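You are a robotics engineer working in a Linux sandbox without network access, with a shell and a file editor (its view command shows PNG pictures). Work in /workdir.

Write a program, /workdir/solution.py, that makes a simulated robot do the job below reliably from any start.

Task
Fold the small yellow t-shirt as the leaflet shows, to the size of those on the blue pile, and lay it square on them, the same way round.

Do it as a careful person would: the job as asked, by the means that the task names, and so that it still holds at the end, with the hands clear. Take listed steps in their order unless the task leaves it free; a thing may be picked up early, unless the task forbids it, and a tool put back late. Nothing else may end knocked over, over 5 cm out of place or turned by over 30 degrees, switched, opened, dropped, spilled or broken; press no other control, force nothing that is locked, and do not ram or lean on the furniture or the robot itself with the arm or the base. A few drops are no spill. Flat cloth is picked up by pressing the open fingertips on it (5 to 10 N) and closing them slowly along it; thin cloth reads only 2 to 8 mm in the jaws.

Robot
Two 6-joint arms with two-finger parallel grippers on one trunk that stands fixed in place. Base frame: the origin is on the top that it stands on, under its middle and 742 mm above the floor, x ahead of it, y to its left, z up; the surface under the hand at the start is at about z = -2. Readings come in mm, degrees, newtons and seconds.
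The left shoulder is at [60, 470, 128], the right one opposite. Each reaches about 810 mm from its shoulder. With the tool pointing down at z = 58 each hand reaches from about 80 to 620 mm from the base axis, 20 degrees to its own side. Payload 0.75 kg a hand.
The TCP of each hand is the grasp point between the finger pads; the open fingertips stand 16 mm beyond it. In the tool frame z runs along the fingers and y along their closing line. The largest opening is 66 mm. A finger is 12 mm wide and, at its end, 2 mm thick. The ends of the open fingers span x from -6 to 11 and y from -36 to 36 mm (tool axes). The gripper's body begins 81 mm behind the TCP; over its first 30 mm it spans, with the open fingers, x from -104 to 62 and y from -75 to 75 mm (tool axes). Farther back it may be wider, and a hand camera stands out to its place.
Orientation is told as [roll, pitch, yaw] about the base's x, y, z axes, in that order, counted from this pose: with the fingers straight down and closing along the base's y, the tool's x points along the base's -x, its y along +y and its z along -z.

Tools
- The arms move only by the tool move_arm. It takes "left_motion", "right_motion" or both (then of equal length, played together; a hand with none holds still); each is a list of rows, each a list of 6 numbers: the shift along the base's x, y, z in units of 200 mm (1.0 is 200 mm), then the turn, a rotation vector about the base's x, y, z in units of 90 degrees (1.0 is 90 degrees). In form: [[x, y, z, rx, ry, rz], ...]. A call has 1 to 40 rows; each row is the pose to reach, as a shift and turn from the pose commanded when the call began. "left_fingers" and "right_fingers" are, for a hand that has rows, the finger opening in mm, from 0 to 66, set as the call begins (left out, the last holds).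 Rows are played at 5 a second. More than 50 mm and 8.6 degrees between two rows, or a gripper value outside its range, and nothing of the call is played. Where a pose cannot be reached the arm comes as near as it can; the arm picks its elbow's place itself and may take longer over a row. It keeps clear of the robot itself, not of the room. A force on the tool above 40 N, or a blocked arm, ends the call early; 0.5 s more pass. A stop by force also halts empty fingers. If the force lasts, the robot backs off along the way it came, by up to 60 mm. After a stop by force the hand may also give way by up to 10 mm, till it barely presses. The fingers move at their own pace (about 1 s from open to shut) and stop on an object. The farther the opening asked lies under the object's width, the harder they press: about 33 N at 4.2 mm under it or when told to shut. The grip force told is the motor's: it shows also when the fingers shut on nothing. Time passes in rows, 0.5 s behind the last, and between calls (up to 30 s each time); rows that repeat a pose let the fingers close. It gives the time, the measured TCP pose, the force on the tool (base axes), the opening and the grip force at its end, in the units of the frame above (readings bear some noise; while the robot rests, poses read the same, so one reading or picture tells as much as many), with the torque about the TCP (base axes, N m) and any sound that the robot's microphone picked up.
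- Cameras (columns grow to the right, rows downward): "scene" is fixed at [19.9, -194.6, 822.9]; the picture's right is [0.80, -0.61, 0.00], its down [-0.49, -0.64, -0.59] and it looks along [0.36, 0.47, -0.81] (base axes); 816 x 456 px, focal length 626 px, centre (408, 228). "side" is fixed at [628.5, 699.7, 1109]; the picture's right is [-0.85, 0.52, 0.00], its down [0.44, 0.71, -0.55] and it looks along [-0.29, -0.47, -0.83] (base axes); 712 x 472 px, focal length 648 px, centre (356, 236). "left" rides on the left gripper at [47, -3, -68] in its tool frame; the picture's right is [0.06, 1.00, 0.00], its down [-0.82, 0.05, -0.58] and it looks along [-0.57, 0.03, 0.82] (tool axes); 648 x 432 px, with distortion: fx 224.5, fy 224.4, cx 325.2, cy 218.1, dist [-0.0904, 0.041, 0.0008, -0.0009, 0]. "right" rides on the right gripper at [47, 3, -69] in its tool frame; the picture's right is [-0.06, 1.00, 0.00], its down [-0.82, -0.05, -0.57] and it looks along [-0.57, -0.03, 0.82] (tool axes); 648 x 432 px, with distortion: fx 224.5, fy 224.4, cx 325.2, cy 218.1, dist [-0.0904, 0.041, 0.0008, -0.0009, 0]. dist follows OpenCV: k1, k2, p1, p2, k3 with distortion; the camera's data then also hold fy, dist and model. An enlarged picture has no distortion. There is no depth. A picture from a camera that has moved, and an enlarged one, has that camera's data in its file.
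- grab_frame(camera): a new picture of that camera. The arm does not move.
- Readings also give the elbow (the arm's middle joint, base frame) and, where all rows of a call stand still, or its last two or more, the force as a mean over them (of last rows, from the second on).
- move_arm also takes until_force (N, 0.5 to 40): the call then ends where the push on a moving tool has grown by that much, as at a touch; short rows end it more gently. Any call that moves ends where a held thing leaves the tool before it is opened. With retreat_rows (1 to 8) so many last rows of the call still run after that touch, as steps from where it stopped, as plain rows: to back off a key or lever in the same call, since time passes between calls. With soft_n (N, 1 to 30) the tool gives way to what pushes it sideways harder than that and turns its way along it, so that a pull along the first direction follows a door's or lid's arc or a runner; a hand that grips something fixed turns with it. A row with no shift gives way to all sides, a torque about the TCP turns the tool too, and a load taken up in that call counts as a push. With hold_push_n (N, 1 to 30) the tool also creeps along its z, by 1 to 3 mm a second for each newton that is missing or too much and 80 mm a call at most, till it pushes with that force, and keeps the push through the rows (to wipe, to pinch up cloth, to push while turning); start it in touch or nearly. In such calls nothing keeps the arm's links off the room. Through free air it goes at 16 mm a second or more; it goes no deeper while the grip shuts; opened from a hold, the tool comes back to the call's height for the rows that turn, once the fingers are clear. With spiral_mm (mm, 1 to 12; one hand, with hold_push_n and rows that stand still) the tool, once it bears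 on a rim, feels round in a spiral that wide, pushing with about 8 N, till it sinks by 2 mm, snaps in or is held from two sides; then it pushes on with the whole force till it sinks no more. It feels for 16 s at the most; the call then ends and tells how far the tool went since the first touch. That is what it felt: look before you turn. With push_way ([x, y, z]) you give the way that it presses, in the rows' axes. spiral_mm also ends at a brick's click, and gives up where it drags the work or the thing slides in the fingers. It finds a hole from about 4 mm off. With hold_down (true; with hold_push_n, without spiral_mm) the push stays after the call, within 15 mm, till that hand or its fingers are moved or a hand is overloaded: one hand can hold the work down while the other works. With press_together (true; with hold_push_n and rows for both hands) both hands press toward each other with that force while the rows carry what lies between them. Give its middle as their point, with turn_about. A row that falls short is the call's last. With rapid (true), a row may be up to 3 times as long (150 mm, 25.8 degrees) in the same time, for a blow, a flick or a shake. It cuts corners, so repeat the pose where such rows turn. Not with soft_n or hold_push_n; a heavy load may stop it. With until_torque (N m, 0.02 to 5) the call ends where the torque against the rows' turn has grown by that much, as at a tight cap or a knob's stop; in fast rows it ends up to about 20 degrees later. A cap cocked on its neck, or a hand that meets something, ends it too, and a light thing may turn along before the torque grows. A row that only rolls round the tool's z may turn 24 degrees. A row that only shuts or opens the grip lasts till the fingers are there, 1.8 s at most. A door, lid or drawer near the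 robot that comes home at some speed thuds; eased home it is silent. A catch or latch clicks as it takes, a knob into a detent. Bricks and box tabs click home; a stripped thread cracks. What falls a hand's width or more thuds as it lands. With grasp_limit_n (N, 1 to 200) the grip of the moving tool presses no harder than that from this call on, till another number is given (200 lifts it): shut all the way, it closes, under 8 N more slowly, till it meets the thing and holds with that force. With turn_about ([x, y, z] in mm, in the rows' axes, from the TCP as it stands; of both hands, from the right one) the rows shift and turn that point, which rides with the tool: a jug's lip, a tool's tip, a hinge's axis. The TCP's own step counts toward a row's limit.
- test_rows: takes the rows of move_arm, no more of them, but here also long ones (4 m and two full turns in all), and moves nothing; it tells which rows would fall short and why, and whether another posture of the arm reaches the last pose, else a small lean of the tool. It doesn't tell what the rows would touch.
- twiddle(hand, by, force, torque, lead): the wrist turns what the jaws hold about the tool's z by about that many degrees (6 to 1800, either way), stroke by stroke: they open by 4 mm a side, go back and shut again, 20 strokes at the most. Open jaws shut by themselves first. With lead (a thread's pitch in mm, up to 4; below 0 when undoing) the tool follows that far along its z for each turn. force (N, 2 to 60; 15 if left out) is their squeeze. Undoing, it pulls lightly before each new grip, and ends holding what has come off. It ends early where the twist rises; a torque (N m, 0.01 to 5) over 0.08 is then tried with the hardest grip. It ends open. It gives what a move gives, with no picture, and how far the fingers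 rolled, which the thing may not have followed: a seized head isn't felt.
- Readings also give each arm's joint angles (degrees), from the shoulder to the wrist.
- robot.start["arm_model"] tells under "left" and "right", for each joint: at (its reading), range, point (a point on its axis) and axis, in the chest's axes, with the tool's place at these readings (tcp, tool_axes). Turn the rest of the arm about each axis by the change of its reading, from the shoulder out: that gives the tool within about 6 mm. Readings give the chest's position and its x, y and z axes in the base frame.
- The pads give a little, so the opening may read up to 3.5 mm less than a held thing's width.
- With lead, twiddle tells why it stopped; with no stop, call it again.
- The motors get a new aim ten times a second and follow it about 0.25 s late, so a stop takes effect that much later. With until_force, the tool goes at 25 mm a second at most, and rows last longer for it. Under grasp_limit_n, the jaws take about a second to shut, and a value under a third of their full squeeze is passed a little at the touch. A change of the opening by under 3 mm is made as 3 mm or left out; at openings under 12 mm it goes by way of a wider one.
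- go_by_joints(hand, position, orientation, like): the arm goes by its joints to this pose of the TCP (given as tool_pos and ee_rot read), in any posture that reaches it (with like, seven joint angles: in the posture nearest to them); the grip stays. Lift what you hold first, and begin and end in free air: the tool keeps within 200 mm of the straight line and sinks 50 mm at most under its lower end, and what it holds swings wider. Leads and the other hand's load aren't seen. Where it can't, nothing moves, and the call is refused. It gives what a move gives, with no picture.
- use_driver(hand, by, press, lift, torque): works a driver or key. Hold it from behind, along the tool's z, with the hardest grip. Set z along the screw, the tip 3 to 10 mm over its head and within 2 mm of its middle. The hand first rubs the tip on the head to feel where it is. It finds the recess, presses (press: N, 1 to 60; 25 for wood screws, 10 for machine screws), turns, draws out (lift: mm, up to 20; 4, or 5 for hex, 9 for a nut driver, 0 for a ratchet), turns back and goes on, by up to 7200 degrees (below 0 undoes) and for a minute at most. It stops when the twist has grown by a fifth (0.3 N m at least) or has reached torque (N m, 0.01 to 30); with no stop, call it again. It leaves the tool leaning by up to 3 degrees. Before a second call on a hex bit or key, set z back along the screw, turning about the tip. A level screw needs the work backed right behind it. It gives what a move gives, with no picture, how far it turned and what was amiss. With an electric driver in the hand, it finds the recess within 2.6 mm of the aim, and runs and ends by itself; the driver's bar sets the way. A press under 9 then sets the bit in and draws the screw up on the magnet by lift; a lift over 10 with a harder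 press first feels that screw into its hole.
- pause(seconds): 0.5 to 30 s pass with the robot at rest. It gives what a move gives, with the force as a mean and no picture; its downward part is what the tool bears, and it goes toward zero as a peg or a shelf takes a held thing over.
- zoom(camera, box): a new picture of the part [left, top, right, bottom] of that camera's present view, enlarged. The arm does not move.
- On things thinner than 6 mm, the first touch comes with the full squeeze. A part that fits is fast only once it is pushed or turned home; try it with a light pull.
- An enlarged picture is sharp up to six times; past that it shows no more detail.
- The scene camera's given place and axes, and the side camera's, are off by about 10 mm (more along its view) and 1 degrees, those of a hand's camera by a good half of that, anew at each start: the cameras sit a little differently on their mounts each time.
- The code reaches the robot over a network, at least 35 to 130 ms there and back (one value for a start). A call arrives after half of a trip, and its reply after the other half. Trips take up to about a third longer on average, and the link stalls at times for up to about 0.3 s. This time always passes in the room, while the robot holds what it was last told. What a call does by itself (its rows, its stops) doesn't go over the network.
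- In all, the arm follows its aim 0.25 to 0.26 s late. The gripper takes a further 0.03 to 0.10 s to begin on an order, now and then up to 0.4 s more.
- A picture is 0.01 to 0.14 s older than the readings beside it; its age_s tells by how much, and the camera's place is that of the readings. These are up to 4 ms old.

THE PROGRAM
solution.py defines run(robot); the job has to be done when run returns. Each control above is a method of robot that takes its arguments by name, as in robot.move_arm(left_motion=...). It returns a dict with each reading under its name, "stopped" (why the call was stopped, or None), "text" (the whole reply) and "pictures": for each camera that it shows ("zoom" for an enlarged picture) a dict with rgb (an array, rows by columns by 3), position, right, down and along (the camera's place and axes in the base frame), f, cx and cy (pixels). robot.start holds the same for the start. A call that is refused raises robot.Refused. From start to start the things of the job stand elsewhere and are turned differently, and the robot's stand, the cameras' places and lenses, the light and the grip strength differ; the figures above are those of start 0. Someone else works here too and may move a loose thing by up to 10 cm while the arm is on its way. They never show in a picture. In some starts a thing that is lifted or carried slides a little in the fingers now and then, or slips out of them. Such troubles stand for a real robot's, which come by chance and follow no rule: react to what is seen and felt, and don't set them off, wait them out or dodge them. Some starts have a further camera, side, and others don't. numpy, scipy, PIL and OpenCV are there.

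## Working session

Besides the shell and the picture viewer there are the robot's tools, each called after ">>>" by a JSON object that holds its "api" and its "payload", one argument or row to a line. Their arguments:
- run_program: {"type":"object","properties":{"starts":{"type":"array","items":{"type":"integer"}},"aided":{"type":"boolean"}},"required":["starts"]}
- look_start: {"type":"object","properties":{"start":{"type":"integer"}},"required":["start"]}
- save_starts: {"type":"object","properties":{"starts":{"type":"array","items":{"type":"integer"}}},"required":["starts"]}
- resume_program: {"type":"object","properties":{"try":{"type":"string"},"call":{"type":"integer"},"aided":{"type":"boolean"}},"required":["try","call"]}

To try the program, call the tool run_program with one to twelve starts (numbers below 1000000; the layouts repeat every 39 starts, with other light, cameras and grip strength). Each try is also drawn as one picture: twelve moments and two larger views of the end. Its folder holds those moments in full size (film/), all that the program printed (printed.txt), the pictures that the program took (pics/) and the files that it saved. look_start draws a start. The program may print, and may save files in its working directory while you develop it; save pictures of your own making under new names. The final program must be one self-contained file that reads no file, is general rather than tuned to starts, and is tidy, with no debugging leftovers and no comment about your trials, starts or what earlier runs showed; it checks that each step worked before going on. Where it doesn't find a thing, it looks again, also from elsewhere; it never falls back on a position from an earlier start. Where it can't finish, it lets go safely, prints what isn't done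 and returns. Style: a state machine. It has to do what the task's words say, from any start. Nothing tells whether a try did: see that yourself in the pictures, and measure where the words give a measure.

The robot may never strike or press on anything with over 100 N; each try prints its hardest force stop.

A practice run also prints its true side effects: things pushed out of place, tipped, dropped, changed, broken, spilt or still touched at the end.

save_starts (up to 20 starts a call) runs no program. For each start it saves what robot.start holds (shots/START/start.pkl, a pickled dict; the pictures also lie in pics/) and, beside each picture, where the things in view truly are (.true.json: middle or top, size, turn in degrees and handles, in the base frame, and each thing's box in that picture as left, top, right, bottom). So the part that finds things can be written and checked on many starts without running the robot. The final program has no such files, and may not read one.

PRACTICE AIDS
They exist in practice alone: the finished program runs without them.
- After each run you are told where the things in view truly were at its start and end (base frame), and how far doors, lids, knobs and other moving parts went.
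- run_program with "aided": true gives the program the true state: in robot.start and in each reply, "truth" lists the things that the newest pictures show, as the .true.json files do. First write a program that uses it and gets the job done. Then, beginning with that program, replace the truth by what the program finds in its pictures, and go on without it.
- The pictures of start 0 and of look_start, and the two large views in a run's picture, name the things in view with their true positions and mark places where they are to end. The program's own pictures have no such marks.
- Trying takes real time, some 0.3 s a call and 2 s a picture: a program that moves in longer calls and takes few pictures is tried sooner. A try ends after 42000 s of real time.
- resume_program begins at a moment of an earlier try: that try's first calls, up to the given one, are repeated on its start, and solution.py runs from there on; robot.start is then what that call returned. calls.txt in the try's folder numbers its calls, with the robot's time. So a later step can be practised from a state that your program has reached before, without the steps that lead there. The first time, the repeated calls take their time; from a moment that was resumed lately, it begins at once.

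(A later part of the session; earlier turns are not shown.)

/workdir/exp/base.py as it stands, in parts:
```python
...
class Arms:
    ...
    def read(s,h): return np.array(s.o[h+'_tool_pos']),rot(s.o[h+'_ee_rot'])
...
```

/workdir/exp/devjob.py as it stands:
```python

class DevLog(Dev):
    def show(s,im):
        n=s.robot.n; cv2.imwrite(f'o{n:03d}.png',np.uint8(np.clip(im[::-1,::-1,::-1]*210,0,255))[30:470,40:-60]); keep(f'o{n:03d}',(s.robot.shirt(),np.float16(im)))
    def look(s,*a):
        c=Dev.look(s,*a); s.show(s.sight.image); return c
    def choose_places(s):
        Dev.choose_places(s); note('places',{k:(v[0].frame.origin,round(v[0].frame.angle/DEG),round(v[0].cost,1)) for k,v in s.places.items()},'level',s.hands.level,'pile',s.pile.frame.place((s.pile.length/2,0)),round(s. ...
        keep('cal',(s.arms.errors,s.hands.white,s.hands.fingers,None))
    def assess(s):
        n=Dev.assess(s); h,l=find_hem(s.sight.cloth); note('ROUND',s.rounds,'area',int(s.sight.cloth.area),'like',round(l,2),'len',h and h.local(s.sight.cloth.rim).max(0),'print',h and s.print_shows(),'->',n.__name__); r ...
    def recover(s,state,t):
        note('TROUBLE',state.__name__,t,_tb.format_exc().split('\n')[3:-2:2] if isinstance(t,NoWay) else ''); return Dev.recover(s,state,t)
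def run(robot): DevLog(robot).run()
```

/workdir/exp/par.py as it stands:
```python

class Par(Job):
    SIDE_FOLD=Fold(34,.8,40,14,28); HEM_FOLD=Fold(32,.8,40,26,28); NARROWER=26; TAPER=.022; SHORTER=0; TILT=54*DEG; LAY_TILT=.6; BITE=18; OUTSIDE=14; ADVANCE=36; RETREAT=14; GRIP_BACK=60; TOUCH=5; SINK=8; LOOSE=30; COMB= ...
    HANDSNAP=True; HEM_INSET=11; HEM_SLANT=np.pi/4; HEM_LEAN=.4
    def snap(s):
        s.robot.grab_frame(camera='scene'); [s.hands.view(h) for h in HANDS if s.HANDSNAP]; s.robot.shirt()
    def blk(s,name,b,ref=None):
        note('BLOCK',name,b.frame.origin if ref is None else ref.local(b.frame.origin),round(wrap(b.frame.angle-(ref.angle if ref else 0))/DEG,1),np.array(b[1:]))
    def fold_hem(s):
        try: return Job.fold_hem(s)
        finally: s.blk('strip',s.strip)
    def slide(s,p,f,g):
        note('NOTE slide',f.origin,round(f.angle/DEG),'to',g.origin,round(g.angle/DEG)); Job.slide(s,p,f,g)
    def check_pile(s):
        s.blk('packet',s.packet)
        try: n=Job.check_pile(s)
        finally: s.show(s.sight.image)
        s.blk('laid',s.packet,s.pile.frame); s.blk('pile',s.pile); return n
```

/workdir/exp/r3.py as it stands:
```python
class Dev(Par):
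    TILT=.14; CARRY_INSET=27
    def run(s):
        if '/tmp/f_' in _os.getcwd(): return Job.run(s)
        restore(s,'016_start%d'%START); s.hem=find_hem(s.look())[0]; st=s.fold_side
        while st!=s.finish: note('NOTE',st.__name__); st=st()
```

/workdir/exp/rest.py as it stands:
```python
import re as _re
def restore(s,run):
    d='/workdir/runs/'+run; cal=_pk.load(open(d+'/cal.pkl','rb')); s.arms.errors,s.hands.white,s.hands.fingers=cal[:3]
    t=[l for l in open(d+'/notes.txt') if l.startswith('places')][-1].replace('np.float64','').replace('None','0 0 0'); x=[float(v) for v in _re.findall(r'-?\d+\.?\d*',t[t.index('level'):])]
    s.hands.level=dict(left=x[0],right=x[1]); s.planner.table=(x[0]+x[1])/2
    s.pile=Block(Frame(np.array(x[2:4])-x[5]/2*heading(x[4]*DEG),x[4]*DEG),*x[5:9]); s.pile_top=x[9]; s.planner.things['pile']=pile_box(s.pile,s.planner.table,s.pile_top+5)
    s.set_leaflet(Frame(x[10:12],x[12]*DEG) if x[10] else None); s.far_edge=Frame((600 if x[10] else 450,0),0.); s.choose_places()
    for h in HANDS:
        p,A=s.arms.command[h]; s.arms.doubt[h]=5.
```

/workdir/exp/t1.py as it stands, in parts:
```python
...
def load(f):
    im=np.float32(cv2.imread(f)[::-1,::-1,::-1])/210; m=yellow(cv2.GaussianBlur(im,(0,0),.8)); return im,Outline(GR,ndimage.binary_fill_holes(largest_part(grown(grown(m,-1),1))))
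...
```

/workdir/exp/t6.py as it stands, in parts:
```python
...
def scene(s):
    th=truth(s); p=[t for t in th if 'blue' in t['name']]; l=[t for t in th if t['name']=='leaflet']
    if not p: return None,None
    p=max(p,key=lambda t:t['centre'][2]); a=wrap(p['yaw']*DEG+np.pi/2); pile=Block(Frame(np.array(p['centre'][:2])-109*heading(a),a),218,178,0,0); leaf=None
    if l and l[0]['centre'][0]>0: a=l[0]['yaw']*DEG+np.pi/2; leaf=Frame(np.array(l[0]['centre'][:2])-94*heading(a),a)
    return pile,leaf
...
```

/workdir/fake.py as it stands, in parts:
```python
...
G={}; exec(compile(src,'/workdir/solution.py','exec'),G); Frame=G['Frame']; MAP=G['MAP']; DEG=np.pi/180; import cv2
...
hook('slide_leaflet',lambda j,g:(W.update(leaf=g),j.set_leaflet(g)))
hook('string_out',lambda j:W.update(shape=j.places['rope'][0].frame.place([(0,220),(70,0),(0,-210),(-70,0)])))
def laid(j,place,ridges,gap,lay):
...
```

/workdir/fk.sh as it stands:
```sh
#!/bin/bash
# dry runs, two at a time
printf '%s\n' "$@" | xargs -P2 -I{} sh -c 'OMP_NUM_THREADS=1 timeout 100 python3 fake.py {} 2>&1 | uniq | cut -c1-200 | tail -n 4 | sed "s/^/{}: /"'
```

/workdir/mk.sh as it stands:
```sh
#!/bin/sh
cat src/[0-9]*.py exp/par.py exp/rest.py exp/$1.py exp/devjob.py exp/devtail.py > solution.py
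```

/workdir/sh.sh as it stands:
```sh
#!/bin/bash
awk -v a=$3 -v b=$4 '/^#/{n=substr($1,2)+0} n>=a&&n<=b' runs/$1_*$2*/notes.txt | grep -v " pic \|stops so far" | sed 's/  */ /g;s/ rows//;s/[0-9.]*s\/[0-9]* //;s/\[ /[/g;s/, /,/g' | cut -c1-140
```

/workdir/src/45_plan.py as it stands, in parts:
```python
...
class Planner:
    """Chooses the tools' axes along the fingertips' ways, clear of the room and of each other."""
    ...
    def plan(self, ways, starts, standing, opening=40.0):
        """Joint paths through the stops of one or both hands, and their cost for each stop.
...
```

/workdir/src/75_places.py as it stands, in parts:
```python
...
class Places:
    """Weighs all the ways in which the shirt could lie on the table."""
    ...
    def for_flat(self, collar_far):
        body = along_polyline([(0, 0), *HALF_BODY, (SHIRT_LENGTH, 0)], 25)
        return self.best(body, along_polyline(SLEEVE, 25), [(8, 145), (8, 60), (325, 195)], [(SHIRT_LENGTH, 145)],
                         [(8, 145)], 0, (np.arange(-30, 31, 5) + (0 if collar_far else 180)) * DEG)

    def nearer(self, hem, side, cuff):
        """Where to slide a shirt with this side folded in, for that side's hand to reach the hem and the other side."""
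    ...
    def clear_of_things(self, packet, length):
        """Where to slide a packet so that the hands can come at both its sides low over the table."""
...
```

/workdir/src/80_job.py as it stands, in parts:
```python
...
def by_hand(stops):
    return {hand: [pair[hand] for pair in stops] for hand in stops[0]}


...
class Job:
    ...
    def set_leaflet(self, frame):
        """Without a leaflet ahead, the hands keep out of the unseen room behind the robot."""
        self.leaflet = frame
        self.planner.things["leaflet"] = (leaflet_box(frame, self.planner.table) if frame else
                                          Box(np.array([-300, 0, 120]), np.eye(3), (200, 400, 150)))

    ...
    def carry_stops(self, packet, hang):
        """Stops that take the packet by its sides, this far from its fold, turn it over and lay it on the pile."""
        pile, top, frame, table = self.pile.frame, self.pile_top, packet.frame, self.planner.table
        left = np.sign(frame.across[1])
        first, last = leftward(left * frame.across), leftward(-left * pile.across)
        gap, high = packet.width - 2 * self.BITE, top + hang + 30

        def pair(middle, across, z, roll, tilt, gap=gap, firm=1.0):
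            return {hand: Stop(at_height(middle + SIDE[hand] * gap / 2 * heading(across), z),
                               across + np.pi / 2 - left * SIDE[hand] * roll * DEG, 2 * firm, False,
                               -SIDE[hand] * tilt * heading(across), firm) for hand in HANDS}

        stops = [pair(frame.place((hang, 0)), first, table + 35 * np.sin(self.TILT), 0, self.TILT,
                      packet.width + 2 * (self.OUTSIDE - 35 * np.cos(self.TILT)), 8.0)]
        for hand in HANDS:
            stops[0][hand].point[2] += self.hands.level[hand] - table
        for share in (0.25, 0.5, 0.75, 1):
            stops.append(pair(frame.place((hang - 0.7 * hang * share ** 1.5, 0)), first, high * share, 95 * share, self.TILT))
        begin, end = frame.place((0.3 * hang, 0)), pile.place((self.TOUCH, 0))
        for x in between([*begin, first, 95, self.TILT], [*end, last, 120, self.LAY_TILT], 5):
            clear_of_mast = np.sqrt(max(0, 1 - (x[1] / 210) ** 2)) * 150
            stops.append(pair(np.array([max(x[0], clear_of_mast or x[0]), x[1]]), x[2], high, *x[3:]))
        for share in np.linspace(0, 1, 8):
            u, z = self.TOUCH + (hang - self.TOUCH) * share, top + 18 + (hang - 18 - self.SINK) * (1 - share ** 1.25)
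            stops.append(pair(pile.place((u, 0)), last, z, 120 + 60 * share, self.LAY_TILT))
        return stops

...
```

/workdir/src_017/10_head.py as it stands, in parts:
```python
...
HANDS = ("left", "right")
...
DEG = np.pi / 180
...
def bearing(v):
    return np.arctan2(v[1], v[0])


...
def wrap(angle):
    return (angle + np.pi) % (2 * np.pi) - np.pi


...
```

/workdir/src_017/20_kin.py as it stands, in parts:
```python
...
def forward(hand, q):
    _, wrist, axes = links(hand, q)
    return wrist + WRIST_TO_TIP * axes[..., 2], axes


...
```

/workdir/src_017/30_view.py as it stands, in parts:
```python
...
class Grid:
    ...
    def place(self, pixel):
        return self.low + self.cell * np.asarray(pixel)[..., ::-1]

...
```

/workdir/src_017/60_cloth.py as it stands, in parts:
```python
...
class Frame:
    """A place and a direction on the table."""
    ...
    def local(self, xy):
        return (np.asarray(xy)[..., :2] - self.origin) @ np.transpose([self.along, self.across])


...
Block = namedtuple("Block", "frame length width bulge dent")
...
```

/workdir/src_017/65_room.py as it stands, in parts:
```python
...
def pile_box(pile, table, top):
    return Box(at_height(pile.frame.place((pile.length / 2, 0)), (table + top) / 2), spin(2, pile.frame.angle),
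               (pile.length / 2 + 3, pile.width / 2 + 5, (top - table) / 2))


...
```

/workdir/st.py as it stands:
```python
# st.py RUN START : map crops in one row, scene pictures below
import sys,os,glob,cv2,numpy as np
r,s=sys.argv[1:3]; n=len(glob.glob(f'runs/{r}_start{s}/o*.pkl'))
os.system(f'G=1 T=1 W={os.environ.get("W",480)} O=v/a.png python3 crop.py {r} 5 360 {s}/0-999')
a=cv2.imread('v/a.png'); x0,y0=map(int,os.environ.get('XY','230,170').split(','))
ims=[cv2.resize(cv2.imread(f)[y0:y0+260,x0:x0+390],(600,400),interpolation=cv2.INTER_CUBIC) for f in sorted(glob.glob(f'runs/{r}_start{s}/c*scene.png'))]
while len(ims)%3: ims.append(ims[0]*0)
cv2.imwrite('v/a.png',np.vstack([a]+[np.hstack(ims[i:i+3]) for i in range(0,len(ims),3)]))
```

```bash
cd /workdir; grep -v "^#\|places" /tmp/f_start1229/notes.txt | cut -c1-200; tail -42 /tmp/f_start1229/notes.txt | grep -v pic | cut -c1-150; tail -30 fake.py | head -5; grep -n "class Dev" -A6 solution.py | head -30; ls -la solution.py mk.sh
```

```text
ROUND 1 area 32204 like 0.0 len None print None -> string_out
ROUND 2 area 30514 like 0.0 len None print None -> string_out
ROUND 3 area 30514 like 0.0 len None print None -> string_out
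ROUND 4 area 30514 like 0.0 len None print None -> string_out
ROUND 5 area 30514 like 0.0 len None print None -> string_out
ROUND 6 area 30514 like 0.0 len None print None -> string_out
ROUND 7 area 30514 like 0.0 len None print None -> string_out
ROUND 8 area 30514 like 0.0 len None print None -> string_out
ROUND 9 area 30514 like 0.0 len None print None -> string_out
ROUND 10 area 30514 like 0.0 len None print None -> string_out
ROUND 11 area 30514 like 0.0 len None print None -> string_out
ROUND 12 area 30514 like 0.0 len None print None -> string_out
ROUND 13 area 30514 like 0.0 len None print None -> finish
#141 246.8s/12 rows 4 l:[361 186  -7] F[ 0  0 12] w36.0/0 
#142 250.6s/12 rows 1 l:[361 186  -7] F[ 0  0 12] w3/0 
#143 258.2s/12 rows 35 l:[324 451  40] F[0 0 0] w3/0 
#144 259.0s/12 rows 1 l:[324 451  40] F[0 0 0] w30.0/0 
#145 260.2s/12 rows 3 l:[324 450 111] F[0 0 0] w30.0/0 
#146 263.2s/12 rows 12 l:[234 227 360] F[0 0 0] w66.0/0 r:[ 228 -164  358] F[0 0 0] w66.0/0 
ROUND 12 area 30514 like 0.0 len None print None -> string_out
#149 265.8s/13 rows 10 l:[280 420 260] F[0 0 0] w66.0/0 r:[ 411 -202   33] F[0 0 0] w36.0/0 
#150 267.2s/13 rows 4 r:[ 411 -202   -7] F[ 0  0 12] w36.0/0 
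#151 271.0s/13 rows 1 r:[ 411 -202   -7] F[ 0  0 12] w3/0 
#152 278.6s/13 rows 35 r:[ 439 -424   40] F[0 0 0] w3/0 
#153 279.4s/13 rows 1 r:[ 439 -424   40] F[0 0 0] w30.0/0 
#154 280.6s/13 rows 3 r:[ 439 -424  111] F[0 0 0] w30.0/0 
ROUND 13 area 30514 like 0.0 len None print None -> finish
#155 283.0s/13 rows 9 l:[200 200 300] F[0 0 0] w66.0/0 r:[ 200 -200  300] F[0 0 0] w66.0/0 
#158 284.2s/13 rows 3 l:[200 190 200] F[0 0 0] w66.0/0 r:[ 200 -190  200] F[0 0 0] w66.0/0 
#161 285.4s/13 rows 3 l:[230 190 300] F[0 0 0] w66.0/0 r:[ 230 -190  300] F[0 0 0] w66.0/0 
#164 288.6s/13 rows 13 l:[574 411 128] F[0 0 0] w56.0/0 r:[ 574 -119  128] F[0 0 0] w56.0/0 
#165 290.2s/13 rows 5 l:[568 324  91] F[0 0 0] w56.0/0 r:[568 -32  91] F[0 0 0] w56.0/0 
#166 291.0s/13 rows 1 l:[568 324  91] F[0 0 0] w3/0 r:[568 -32  91] F[0 0 0] w3/0 
#167 294.0s/13 rows 12 l:[476 308  91] F[0 0 0] w3/0 r:[396 -38  91] F[0 0 0] w3/0 
#168 294.8s/13 rows 1 l:[476 308  91] F[0 0 0] w50.0/0 r:[396 -38  91] F[0 0 0] w50.0/0 
#169 296.4s/13 rows 5 l:[396 375 200] F[0 0 0] w50.0/0 r:[ 285 -107  200] F[0 0 0] w50.0/0 
#170 299.0s/13 rows 10 l:[280 420 260] F[0 0 0] w66.0/0 r:[ 280 -420  260] F[0 0 0] w66.0/0 
#171 300.4s/13 rows 4 l:[200 200 300] F[0 0 0] w66.0/0 r:[ 200 -200  300] F[0 0 0] w66.0/0 
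#174 301.6s/13 rows 3 l:[200 190 200] F[0 0 0] w66.0/0 r:[ 200 -190  200] F[0 0 0] w66.0/0 
#177 302.8s/13 rows 3 l:[230 190 300] F[0 0 0] w66.0/0 r:[ 230 -190  300] F[0 0 0] w66.0/0 
#180 304.0s/14 rows 3 l:[280 420 260] F[0 0 0] w66.0/0 r:[ 280 -420  260] F[0 0 0] w66.0/0 
    start=st; o=dict(st,pictures={})
    def move_arm(s,**kw):
        o=s.o=dict(s.o); o['stopped']=None
        for h in('left','right'):
            if h+'_motion' in kw:
1807:class Dev(Par):
1808-    TILT=.14; CARRY_INSET=27
1809-    def run(s):
1810-        if '/tmp/f_' in _os.getcwd(): return Job.run(s)
1811-        restore(s,'016_start%d'%START); s.hem=find_hem(s.look())[0]; st=s.fold_side
1812-        while st!=s.finish: note('NOTE',st.__name__); st=st()
1813-
1814:class DevLog(Dev):
1815-    def show(s,im):
1816-        n=s.robot.n; cv2.imwrite(f'o{n:03d}.png',np.uint8(np.clip(im[::-1,::-1,::-1]*210,0,255))[30:470,40:-60]); keep(f'o{n:03d}',(s.robot.shirt(),np.float16(im)))
1817-    def look(s,*a):
1818-        c=Dev.look(s,*a); s.show(s.sight.image); return c
1819-    def choose_places(s):
1820-        Dev.choose_places(s); note('places',{k:(v[0].frame.origin,round(v[0].frame.angle/DEG),round(v[0].cost,1)) for k,v in s.places.items()},'level',s.hands.level,'pile',s.pile.frame.place((s.pile.length/2,0)),round(s.pile.frame.angle/DEG),np.array([*s.pile[1:],s.pile_top]),'leaflet',s.leaflet and (s.leaflet.origin,round(s.leaflet.angle/DEG)))
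-rwxr-xr-x 1 agent agent   104 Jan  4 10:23 mk.sh
-rw-r--r-- 1 agent agent 94654 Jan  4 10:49 solution.py
```

```bash
cd /workdir; sed -i 's/(0,220),(70,0),(0,-210)/(0,250),(70,0),(0,-235)/' fake.py; sed -i '/TILT=.14/d' exp/r3.py; cat > exp/t8.py <<'E'
exec(open('exp/t6.py').read().split("if __name__")[0])
import os
note=print
exec(open('exp/par.py').read())
class RB:
    start=pickle.load(open('shots/0/start.pkl','rb')); Refused=KeyError
def job(s):
    pile,leaf=scene(s)
    if pile is None: return None
    j=Par(RB); j.pile=pile; j.pile_top=34; j.hands.level=dict(left=0,right=0); P=j.planner; P.things['pile']=pile_box(pile,0,39); j.far_edge=Frame((600 if leaf else 445,0),0)
    j.set_leaflet(leaf and Frame((500,leaf.origin[1]),0))
    f=f'/tmp/pl{s}.pkl'
    j.room=Places(P,j.far_edge)
    if os.path.exists(f): o,a=pickle.load(open(f,'rb'))
    else: p=j.room.for_flat(pile.frame.along[0]<0)[0].frame; o,a=p.origin,p.angle; pickle.dump((o,a),open(f,'wb'))
    j.hem=Frame(o,a); side=np.sign(j.hem.local(pile.frame.origin)[1]); j.hem=j.room.nearer(j.hem,side,(320,-side*190)); return j
if __name__=='__main__':
  for s in map(int,sys.argv[1:]):
    j=job(s)
    if not j: continue
    f=Frame(j.hem.place((210,0)),j.hem.angle); t=time.time(); g=j.room.clear_of_things(f,218); t=time.time()-t
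    st=j.carry_stops(Block(g,217,172,0,0),157); P=j.planner; G=[]
    og=Planner.gaps; P.gaps=lambda *a:(G.append(og(P,*a)),np.zeros(3))[1]
    try:
        p,c=P.plan(by_hand(st),{},{},30); out=f'{c:.1f}{G[0].round().astype(int)}'
        for h in HANDS:
            A=forward(h,p[h])[1]; out+=f" {h[0]} tilt{np.int_(np.arccos(-A[[0,4,9,-1],2,2])/DEG)} endyaw {wrap(2*(bearing(A[-1][:,0])-j.pile.frame.angle))/2/DEG:.0f} jump {abs(np.diff(p[h],axis=0)).max()/DEG:.0f} flip {np.sign(A[0,2,1]*A[-1,2,1]):.0f}"
    except NoWay as e: out=str(e)
    print(s,np.int_(j.pile.frame.place((109,0))),round(j.pile.frame.angle/DEG),np.int_(f.origin),np.int_(g.origin-f.origin),out)
E
rm -f /tmp/pl*.pkl; (python3 exp/t8.py $(seq 0 19) > /tmp/a.txt & python3 exp/t8.py $(seq 20 38) > /tmp/b.txt; wait); cat /tmp/a.txt /tmp/b.txt; ./mk.sh r3; ./fk.sh 1229 1216;  grep -h "TROUBLE\|Trace\|slide" /tmp/f_start{1229,1216}/notes.txt | cut -c1-220 | uniq
```

```text
0 [ 251 -131] -2 [255  67] [191 108] 0.4[82 13 17] l tilt[53 54 54 53] endyaw -9 jump 37 flip -1 r tilt[44 54 10 27] endyaw 0 jump 31 flip -1
1 [ 107 -246] 4 [280  -8] [120  96] 1.0[13 11 23] l tilt[28 44 54 36] endyaw -0 jump 33 flip -1 r tilt[36 54 35  9] endyaw 0 jump 31 flip -1
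2 [212 209] 172 [287 -35] [-84 -59] 0.1[100  14  22] l tilt[54 54 36 36] endyaw -0 jump 18 flip -1 r tilt[54 44 43 36] endyaw 0 jump 21 flip -1
3 [ 317 -132] 14 [266  71] [192 156] 0.4[94 22 19] l tilt[19 44 44 36] endyaw -0 jump 30 flip -1 r tilt[44 80 36 36] endyaw 0 jump 31 flip -1
4 [ 123 -211] 7 [276  10] [132 120] 1.0[10  7 35] l tilt[28 44 43 36] endyaw -0 jump 32 flip -1 r tilt[36 54 27 10] endyaw 0 jump 30 flip -1
5 [  -6 -202] -12 [277  -3] [84  0] no room for the hands
6 [ 263 -234] -7 [281 -18] [120 120] 0.4[101  18  22] l tilt[27 44 43 44] endyaw 0 jump 33 flip -1 r tilt[36 54 54 35] endyaw 0 jump 31 flip -1
7 [  89 -189] 13 [279  36] [144  36] 1.3[16 15 35] l tilt[27 43 44 27] endyaw -0 jump 33 flip -1 r tilt[36 66 20  9] endyaw 0 jump 59 flip 1
8 [ 280 -120] 16 [260  76] [192 180] 0.4[100  22  15] l tilt[20 44 44 35] endyaw 0 jump 31 flip -1 r tilt[44 80 44 36] endyaw 0 jump 29 flip -1
9 [193 184] -156 [273 -83] [-72   0] 0.3[36 27 26] l tilt[54 54 36  9] endyaw -0 jump 18 flip -1 r tilt[53 44 66 28] endyaw 1 jump 20 flip -1
10 [  42 -217] -11 [282 -27] [120   0] 1.0[-12   2  17] l tilt[36 44 36 27] endyaw 0 jump 33 flip -1 r tilt[27 44 19 27] endyaw 0 jump 42 flip 1
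11 [ 206 -255] 10 [279 -12] [12 72] 0.4[101  22  18] l tilt[28 44 54 36] endyaw -0 jump 27 flip -1 r tilt[36 53 36 35] endyaw -0 jump 30 flip -1
12 [ 165 -208] -2 [276  10] [132 108] 0.7[17 22 35] l tilt[28 44 54 36] endyaw 0 jump 30 flip -1 r tilt[36 54 19 10] endyaw 0 jump 30 flip -1
13 [ 250 -193] -2 [276  10] [132 120] 0.5[100  22  19] l tilt[28 44 44 36] endyaw 0 jump 30 flip -1 r tilt[36 54 65 36] endyaw 0 jump 30 flip -1
14 [ 159 -246] -17 [280  -7] [96 84] 0.8[20 18 23] l tilt[27 54 54 44] endyaw 0 jump 31 flip -1 r tilt[36 43 28 10] endyaw 0 jump 32 flip 1
15 [ 268 -182] -30 [263  50] [192 120] 0.4[53 14 30] l tilt[44 54 44 53] endyaw -4 jump 36 flip -1 r tilt[44 53 10 20] endyaw 0 jump 32 flip -1
16 [154 226] 152 [279 -54] [-84   0] 0.2[39 20 26] l tilt[54 53 36 19] endyaw 15 jump 22 flip -1 r tilt[53 36 43 28] endyaw 3 jump 29 flip -1
17 [ 99 237] -180 [281 -50] [-84   0] 0.4[29 12 18] l tilt[54 54 44 28] endyaw -15 jump 19 flip -1 r tilt[54 44 44 27] endyaw 0 jump 29 flip -1
18 [ 120 -227] 21 [276  10] [132 108] 0.9[30 16 11] l tilt[28 36 44 27] endyaw -0 jump 33 flip -1 r tilt[36 66 43  9] endyaw -0 jump 46 flip -1
19 [ 240 -256] -3 [280  -8] [96 84] 0.4[101  18  19] l tilt[27 44 44 43] endyaw 0 jump 33 flip -1 r tilt[36 54 44 36] endyaw 0 jump 31 flip -1
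20 [ 153 -246] -15 [280  -7] [96 84] 0.8[20 22 22] l tilt[27 54 54 36] endyaw 0 jump 31 flip -1 r tilt[36 43 27  9] endyaw 0 jump 32 flip -1
21 [ 263 -245] -9 [281 -18] [120 108] 0.4[103  18  22] l tilt[27 44 43 44] endyaw 0 jump 33 flip -1 r tilt[36 54 44 36] endyaw 0 jump 31 flip -1
22 [ 173 -243] -31 [280   0] [120  84] 0.8[24 13 15] l tilt[27 54 54 54] endyaw 3 jump 32 flip -1 r tilt[36 44 19 20] endyaw 0 jump 32 flip 1
23 [ 106 -237] -19 [280  -7] [108  72] 0.9[44 22 16] l tilt[27 44 44 36] endyaw 0 jump 33 flip -1 r tilt[35 43 36 28] endyaw -15 jump 45 flip -1
25 [  67 -225] 20 [277  19] [108  48] 1.7[-28  18  38] l tilt[27 44 65 28] endyaw -2 jump 36 flip -1 r tilt[36 54 28 10] endyaw 0 jump 42 flip 1
26 [ 162 -206] 2 [276  10] [132 108] 0.8[15 18 35] l tilt[28 44 54 35] endyaw -0 jump 30 flip -1 r tilt[36 54 19  9] endyaw 0 jump 30 flip -1
27 [ 270 -179] 10 [276  34] [144 119] 0.4[100  22  14] l tilt[27 44 44 36] endyaw -0 jump 30 flip -1 r tilt[44 65 54 36] endyaw 0 jump 33 flip -1
28 [  92 -214] -4 [280   4] [132  96] 1.1[14 11 18] l tilt[28 54 65 36] endyaw 0 jump 34 flip -1 r tilt[36 54 19  9] endyaw 0 jump 31 flip -1
29 [142 181] 178 [285 -43] [-84   0] 0.2[33 27 22] l tilt[54 54 28 10] endyaw 0 jump 18 flip 1 r tilt[54 44 43 28] endyaw 0 jump 20 flip -1
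30 [ 213 -235] -20 [276  10] [132  84] 0.7[102  13  10] l tilt[28 44 44 54] endyaw -1 jump 31 flip -1 r tilt[36 54 66 36] endyaw 2 jump 31 flip -1
31 [ 171 -151] -6 [243  68] [192  36] 0.5[57 13 29] l tilt[54 54 53 53] endyaw -9 jump 34 flip -1 r tilt[43 54  0 19] endyaw 0 jump 22 flip -1
32 [ 107 -200] -9 [270   4] [144 108] 0.9[12 22 28] l tilt[28 44 54 36] endyaw 0 jump 30 flip -1 r tilt[36 54 19  9] endyaw 0 jump 31 flip 1
33 [  45 -247] 10 [280  -7] [96 36] 1.8[-14  21  15] l tilt[27 44 65 28] endyaw -0 jump 37 flip -1 r tilt[36 44 20 28] endyaw 0 jump 51 flip -1
34 [255 143] -178 [ 265 -110] [-72 -24] 0.1[94 26 22] l tilt[54 54 36 27] endyaw 0 jump 21 flip -1 r tilt[53 54 44 36] endyaw 0 jump 18 flip -1
35 [ 222 -237] -24 [274   5] [156  96] 0.6[104  13  13] l tilt[28 54 44 54] endyaw 1 jump 32 flip -1 r tilt[35 65 65 35] endyaw 3 jump 30 flip -1
36 [ 197 -262] -3 [282 -27] [12 96] 0.5[98 22  1] l tilt[27 43 44 36] endyaw 0 jump 27 flip -1 r tilt[36 54 43 27] endyaw 0 jump 30 flip -1
37 [272 250] 168 [281 -50] [-84 -24] 0.1[98 19 22] l tilt[54 54 36 28] endyaw 0 jump 19 flip -1 r tilt[53 44 54 36] endyaw -0 jump 22 flip -1
38 [ 190 -200] 27 [273  42] [168 132] 0.5[100  22  22] l tilt[19 36 43 35] endyaw -0 jump 34 flip -1 r tilt[43 66 44 35] endyaw -0 jump 32 flip -1
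1229: 1229 20 time 220
1216: 1216 7 time 226
NOTE slide [482.   79.2] 175 to [495.4 -24.8] 180
NOTE slide [291.8 -24.4] 180 to [387.8  71.6] 180
NOTE slide [456.4  56.1] 165 to [453.5 -98. ] 152
NOTE slide [276.1  -2.7] 152 to [408.1  69.3] 152
```

```bash
cd /workdir; sed -i 's/np.cos(self.TILT)), 8.0)/np.cos(self.TILT)), 60.0)/' src/80_job.py; cat >> exp/t8.py <<'E'
    if len(sys.argv)==2: print(np.int_(np.c_[p['left'],p['right']]/DEG))
E
python3 exp/t8.py 20; python3 exp/t8.py 0 1 3 7 11 22 25
```

```text
20 [ 153 -246] -15 [280  -7] [96 84] 1.3[22  8 22] l tilt[54 54 54 66] endyaw -0 jump 46 flip -1 r tilt[36 43 27  9] endyaw 0 jump 32 flip -1
[[ -41   14  138 -109   40   58   64   28  101   42   21 -151]
 [ -41   10  134  -99   38   22   63   27   96   34   27 -119]
 [ -37    4  126  -78   40  -24   58   23   95   45   29 -107]
 [ -33    2  115  -65   48  -63   54   22   85   37   40  -76]
 [ -30    1  105  -56   51  -97   52   22   73   30   48  -46]
 [ -42    4  102  -56   48 -110   55   10   85   22   54  -30]
 [ -55    7   98  -53   40 -123   61    0   94   11   60  -11]
 [ -66   13   91  -47   35 -137   71   -4   93    1   80   10]
 [ -75   21   81  -40   33 -153   78   -3   93    4   99   25]
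 [ -83   31   66  -32   34 -154   79   -7  100   16  109   36]
 [ -83   33   71  -38   29 -162   79   -6  107   15  101   34]
 [ -80   35   69  -41   30 -150   72   -7  110   16   99   35]
 [ -78   38   68  -45   30 -154   64   -7  114   16   96   34]
 [ -75   41   67  -49   31 -157   56   -7  117   16   92   34]
 [ -73   44   65  -52   31 -161   48   -6  120   16   88   34]
 [ -70   48   71  -91   31 -145   46   -9  124   13   79   39]
 [ -68   52   67  -91   33 -152   39   -5  126   14   73   39]
 [ -66   57   63  -91   34 -160   40   -7  131    9   62   50]]
0 [ 251 -131] -2 [255  67] [191 108] 0.4[82 13 17] l tilt[53 54 54 53] endyaw -9 jump 37 flip -1 r tilt[44 54 10 27] endyaw 0 jump 31 flip -1
1 [ 107 -246] 4 [280  -8] [120  96] 1.6[13 11 23] l tilt[53 44 54 36] endyaw -0 jump 43 flip 1 r tilt[36 54 35  9] endyaw 0 jump 31 flip -1
3 [ 317 -132] 14 [266  71] [192 156] 0.6[106  13   4] l tilt[54 54 54 54] endyaw -9 jump 39 flip -1 r tilt[54 80 36 43] endyaw -0 jump 36 flip -1
7 [  89 -189] 13 [279  36] [144  36] 1.8[25 15 17] l tilt[54 43 44 27] endyaw -0 jump 44 flip 1 r tilt[54 54 36 28] endyaw 0 jump 59 flip -1
11 [ 206 -255] 10 [279 -12] [12 72] 0.8[97 22  7] l tilt[53 44 54 36] endyaw -0 jump 69 flip 1 r tilt[53 66 36 28] endyaw -0 jump 38 flip -1
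22 [ 173 -243] -31 [280   0] [120  84] 1.2[25  8 15] l tilt[53 65 54 65] endyaw -3 jump 36 flip -1 r tilt[36 44 19 20] endyaw 0 jump 32 flip 1
25 [  67 -225] 20 [277  19] [108  48] 2.2[ 9 18 38] l tilt[53 36 65 28] endyaw -2 jump 44 flip 1 r tilt[36 54 35 10] endyaw 0 jump 45 flip -1
```

```bash
cd /workdir; sed -i 's/TILT=54\*DEG/TILT=44*DEG/; s/ADVANCE=36; RETREAT=14/ADVANCE=34; RETREAT=16/' exp/par.py; python3 exp/t8.py 20 1 3; ./mk.sh r3
```

```text
20 [ 153 -246] -15 [280  -7] [96 84] 1.0[22  8 22] l tilt[44 54 54 66] endyaw -0 jump 41 flip -1 r tilt[36 43 27  9] endyaw 0 jump 31 flip -1
1 [ 107 -246] 4 [280  -8] [120  96] 1.2[13 11 23] l tilt[27 36 54 36] endyaw -0 jump 30 flip -1 r tilt[36 43 35  9] endyaw 0 jump 30 flip -1
3 [ 317 -132] 14 [266  71] [192 156] 0.5[107  13  21] l tilt[44 44 54 54] endyaw -9 jump 38 flip -1 r tilt[44 80 36 36] endyaw 0 jump 30 flip -1
```

>>> {"api": "resume_program", "payload": {
  "try": "016_start1229",
  "call": 108,
  "aided": true
}}

```text
start 1229: the program ran to its end; ended at 231 s after 59 calls; force stops 1, the hardest at 51 N; side effects: none; picture: runs/018_start1229/film.png
truly, at the start (base frame, mm): small yellow t-shirt middle [204.0, 126.0, 21.0], its own corners (two of the hem, then the upper outer ends) [[151.0, 110.0, 2.0], [209.0, 131.0, 1.0], [228.0, 59.0, 1.0], [177.0, 246.0, 1.0]], the middle of its top edge [255.0, 154.0, 1.0], 22% lying open; leaflet middle [481.0, 126.0, 132.0], turned -103.0 degrees; folded blue t-shirt middle [153.0, -246.0, 31.0], turned -105.0 degrees; folded blue t-shirt middle [149.0, -252.0, 10.0], turned -107.0 degrees
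truly, at the end (base frame, mm): small yellow t-shirt middle [266.0, 72.0, 13.0], its own corners (two of the hem, then the upper outer ends) [[190.0, 140.0, 21.0], [160.0, 80.0, 4.0], [262.0, 83.0, 11.0], [272.0, 117.0, 9.0]], the middle of its top edge [164.0, 97.0, 1.0], 25% lying open; folded blue t-shirt middle [153.0, -246.0, 31.0], turned -105.0 degrees; folded blue t-shirt middle [149.0, -252.0, 10.0], turned -107.0 degrees; leaflet middle [613.0, 149.0, 132.0], turned -90.0 degrees
t 51 N (the readings are from after the stop); the commanded pose is now the measured one
```

```bash
cd /workdir; python3 st.py 018 1229; ./sh.sh 018 1229 10 220
```

```text
#10 11 l:[456 -55 41] F[1.1 -1.2 0.9] w33.8/0 r:[161 -75 41] F[0.4 0.2 0.7] w34.0/0 
#11 4 l:[465 -56 6] F[-1.4 -0.9 7.7] w33.8/1 r:[167 -71 5] F[-0.1 -1.1 16.3] w34.0/0 
#12 1 l:[466 -54 6] F[4.7 -7.4 9.3] w2.2/32 r:[166 -75 6] F[1.2 2.9 6.9] w4.5/9 
#13 16 l:[460 56 13] F[4.9 -3.4 2.1] w2.2/33 r:[168 112 28] F[-0.5 0. 0.7] w4.2/8 
#14 1 l:[474 54 31] F[-5.4 3.6 0.2] w2.2/33 r:[172 114 17] F[-1.5 -5.5 0.4] w4.2/8 
#15 1 l:[474 55 30] F[-2.5 2.2 0.1] w22.2/0 r:[172 115 18] F[-0.3 -0.9 0. ] w22.2/0 
#16 3 l:[474 84 58] F[-1.6 -0.3 -3.2] w22.2/0 r:[174 139 46] F[-0.8 -1. -1.3] w22.2/0 
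NOTE draw_nearer
NOTE slide [497.9 98. ] 177 to [489.8 -45.8] 177
#17 24 l:[170 58 53] F[0.7 -1.9 0.7] w25.2/0 r:[444 50 50] F[0.4 1.3 1.9] w22.2/0 
#18 4 l:[179 51 6] F[0.7 -0.3 16.9] w22.9/0 r:[451 51 11] F[1.4 0.9 11.9] w21.4/0 
#19 12 l:[173 -85 9] F[-0.8 6.5 5.9] w23.1/0 r:[437 -93 6] F[3.8 4.3 5.4] w24.0/0 
#20 2 l:[171 -84 39] F[-0.8 1.3 -1.1] w23.2/0 r:[434 -99 49] F[-1.8 0. -0.6] w24.1/0 
NOTE check_side
#21 10 l:[237 217 364] F[1.6 -2.2 3.1] w66.0/0 r:[219 -166 387] F[-0.7 0.5 1.1] w65.8/0 
#24 4 l:[314 457 369] F[2.5 0.7 3.2] w66.0/0 r:[313 -374 369] F[3.1 0. 2.4] w65.8/0 
 truth own [[514,88,5],[495,-80,10],[194,-7,14],[219,116,1]] neck [91.0,-9.0,1.0] open 0.69 top 36.0 {}
NOTE fold_side
#27 10 l:[195 150 46] F[0.3 0.1 1.6] w34.0/0 r:[488 74 40] F[1. 1.3 0.3] w33.8/0 
#28 4 l:[200 144 5] F[0.6 0.6 5.8] w33.9/0 r:[494 82 9] F[-1. -0.1 8.2] w33.9/0 
#29 1 l:[200 143 5] F[0.1 -1.8 14. ] w3.4/33 r:[496 81 9] F[-1.5 -4.6 10.6] w2.9/33 
#30 12 l:[174 5 15] F[-1.8 6.5 0.5] w3.4/33 r:[475 -11 14] F[1.7 4.2 5. ] w2.9/33 
#31 1 l:[176 -6 14] F[-1.3 6.8 0.3] w3.4/33 r:[484 -13 23] F[-3.8 -3.2 -0.4] w2.9/33 
#32 1 l:[176 -6 14] F[-2.2 7.7 0.7] w22.3/0 r:[485 -14 24] F[-2.6 -4.4 1. ] w21.9/0 
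#33 3 l:[172 -30 41] F[0.2 0.5 -1.8] w22.3/0 r:[480 -42 51] F[-1.1 -0.5 -1.1] w21.9/0 
NOTE check_side
#34 10 l:[235 219 366] F[2.6 -2.5 3.5] w66.0/0 r:[218 -166 372] F[-0.4 -0.3 -2.5] w65.5/0 
#37 3 l:[318 456 369] F[3.7 1.3 4.1] w66.0/0 r:[316 -371 366] F[1.8 0. 1.6] w65.5/0 
 truth own [[501,-31,22],[495,-97,13],[192,-19,11],[199,13,10]] neck [90.0,-10.0,1.0] open 0.46 top 41.0 {}
NOTE fold_hem
#40 13 l:[496 -27 45] F[0.7 -0.9 1.2] w31.9/0 r:[479 -145 45] F[0.7 0.9 1. ] w31.5/0 
#41 4 l:[505 -41 13] F[-0.1 1.4 8. ] w31.9/0 r:[488 -137 7] F[-0.1 0.6 9.2] w31.6/1 
#42 1 l:[503 -45 12] F[3.2 -7. 11.6] w1.6/33 r:[487 -134 7] F[1.8 1.1 10.1] w3.3/33 
#43 20 l:[128 24 38] F[-0.7 -1.2 1.5] w1.6/33 r:[114 -72 43] F[0.2 0.8 1.2] w3.3/32 
#44 1 l:[129 24 27] F[-1. 4. 0.6] w1.6/33 r:[113 -70 32] F[0.1 -0.9 0.6] w3.3/33 
#45 1 l:[129 24 26] F[-0.8 2.9 0. ] w21.6/0 r:[113 -70 31] F[0. -2.5 0.7] w22.2/0 
#46 3 l:[103 29 62] F[-0.6 0. -2.1] w21.6/0 r:[85 -67 68] F[0.2 -0.9 -1.7] w22.3/0 
BLOCK strip [497.6 -88.6] 170.0 [428.8 158.8 9.2 24.4]
NOTE draw_clear
NOTE slide [287.8 -51.5] 170 to [347.8 56.5] 170
#47 16 l:[226 18 46] F[0.2 0.2 1.1] w24.6/0 r:[205 -93 51] F[-0.2 1.5 1.6] w22.3/0 
#48 4 l:[234 5 12] F[-1. 3.5 13.9] w23.1/0 r:[212 -84 10] F[-1.7 -3.7 17.7] w24.4/0 
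#49 10 l:[299 110 10] F[-0.6 -5.1 11.3] w23.8/1 r:[271 14 11] F[-1.5 -3.9 2.5] w24.4/0 
#50 2 l:[298 122 50] F[0.5 0.3 -1.7] w23.6/0 r:[269 11 47] F[0.5 -0.3 -1.9] w24.4/0 
NOTE carry_to_pile
#51 6 l:[289 416 269] F[1.9 -0.5 2.3] w65.8/0 r:[151 -232 352] F[0.8 1.9 2.1] w66.0/0 
#53 6 l:[234 229 368] F[-1.4 2.9 -2.9] w65.8/0 r:[221 -168 369] F[-1.8 -2.4 -2.8] w66.0/0 
 truth own [[190,140,21],[160,80,4],[262,83,11],[272,117,9]] neck [164.0,97.0,1.0] open 0.25 top 43.0 {}
#56 8 l:[228 150 69] F[0.2 -0.7 1. ] w65.8/0 r:[199 5 72] F[-0.2 -0.6 0.9] w66.0/0 
#57 4 l:[230 147 25] F[0.3 0.7 2.3] w65.8/0 r:[203 9 28] F[-0.3 -4. 7.5] w66.0/0 
#58 1 l:[230 146 25] F[-1.9 9. 11.3] w65.7/0 
#59 5 l:[232 144 26] F[1.6 -0.7 0.6] w65.8/0 r:[205 16 28] F[1.5 6.1 3. ] w65.2/0 stopped in row 3 (left hand): the force on the tool passed
Traceback (most recent call last):
 File "solution.py",line 1859,in run
 try: _run(p)
 ~~~~^^^
 File "solution.py",line 1825,in run
 def run(robot): DevLog(robot).run()
 ~~~~~~~~~~~~~~~~~^^
 File "solution.py",line 1811,in run
 while st!=s.finish: note('NOTE',st.__name__); st=st()
 ~~^^
 File "solution.py",line 1732,in carry_to_pile
 paths = hands.scoop(paths,{hand: unit(stops[0][hand].lean) for hand in HANDS},self.ADVANCE,self.RETREAT)
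 File "solution.py",line 1009,in scoop
 self.nudge({hand: at_height(goals[hand] - self.tips(hand)[:2],ease * give(hand,goals[hand]))
 ~~~~~~~~~~^^^^^^^^^^^^^^^^^^^^^^^^^^^^^^^^^^^^^^^^^^^^^^^^^^^^^^^^^^^^^^^^^^^^^^^^^^^^^^^^^^^^
 File "solution.py",line 941,in nudge
 return self.go({hand: [shifted(hand,self.arms.joints(hand),shift)]
 ~~~~~~~^^^^^^^^^^^^^^^^^^^^^^^^^^^^^^^^^^^^^^^^^^^^^^^^^^^^^^
 File "solution.py",line 934,in go
 raise Trouble(fault)
<run_path>.Trouble: stopped in row 3 (left hand): the force on the tool passed its limit at 51 N (the readings are from after the stop); the
```

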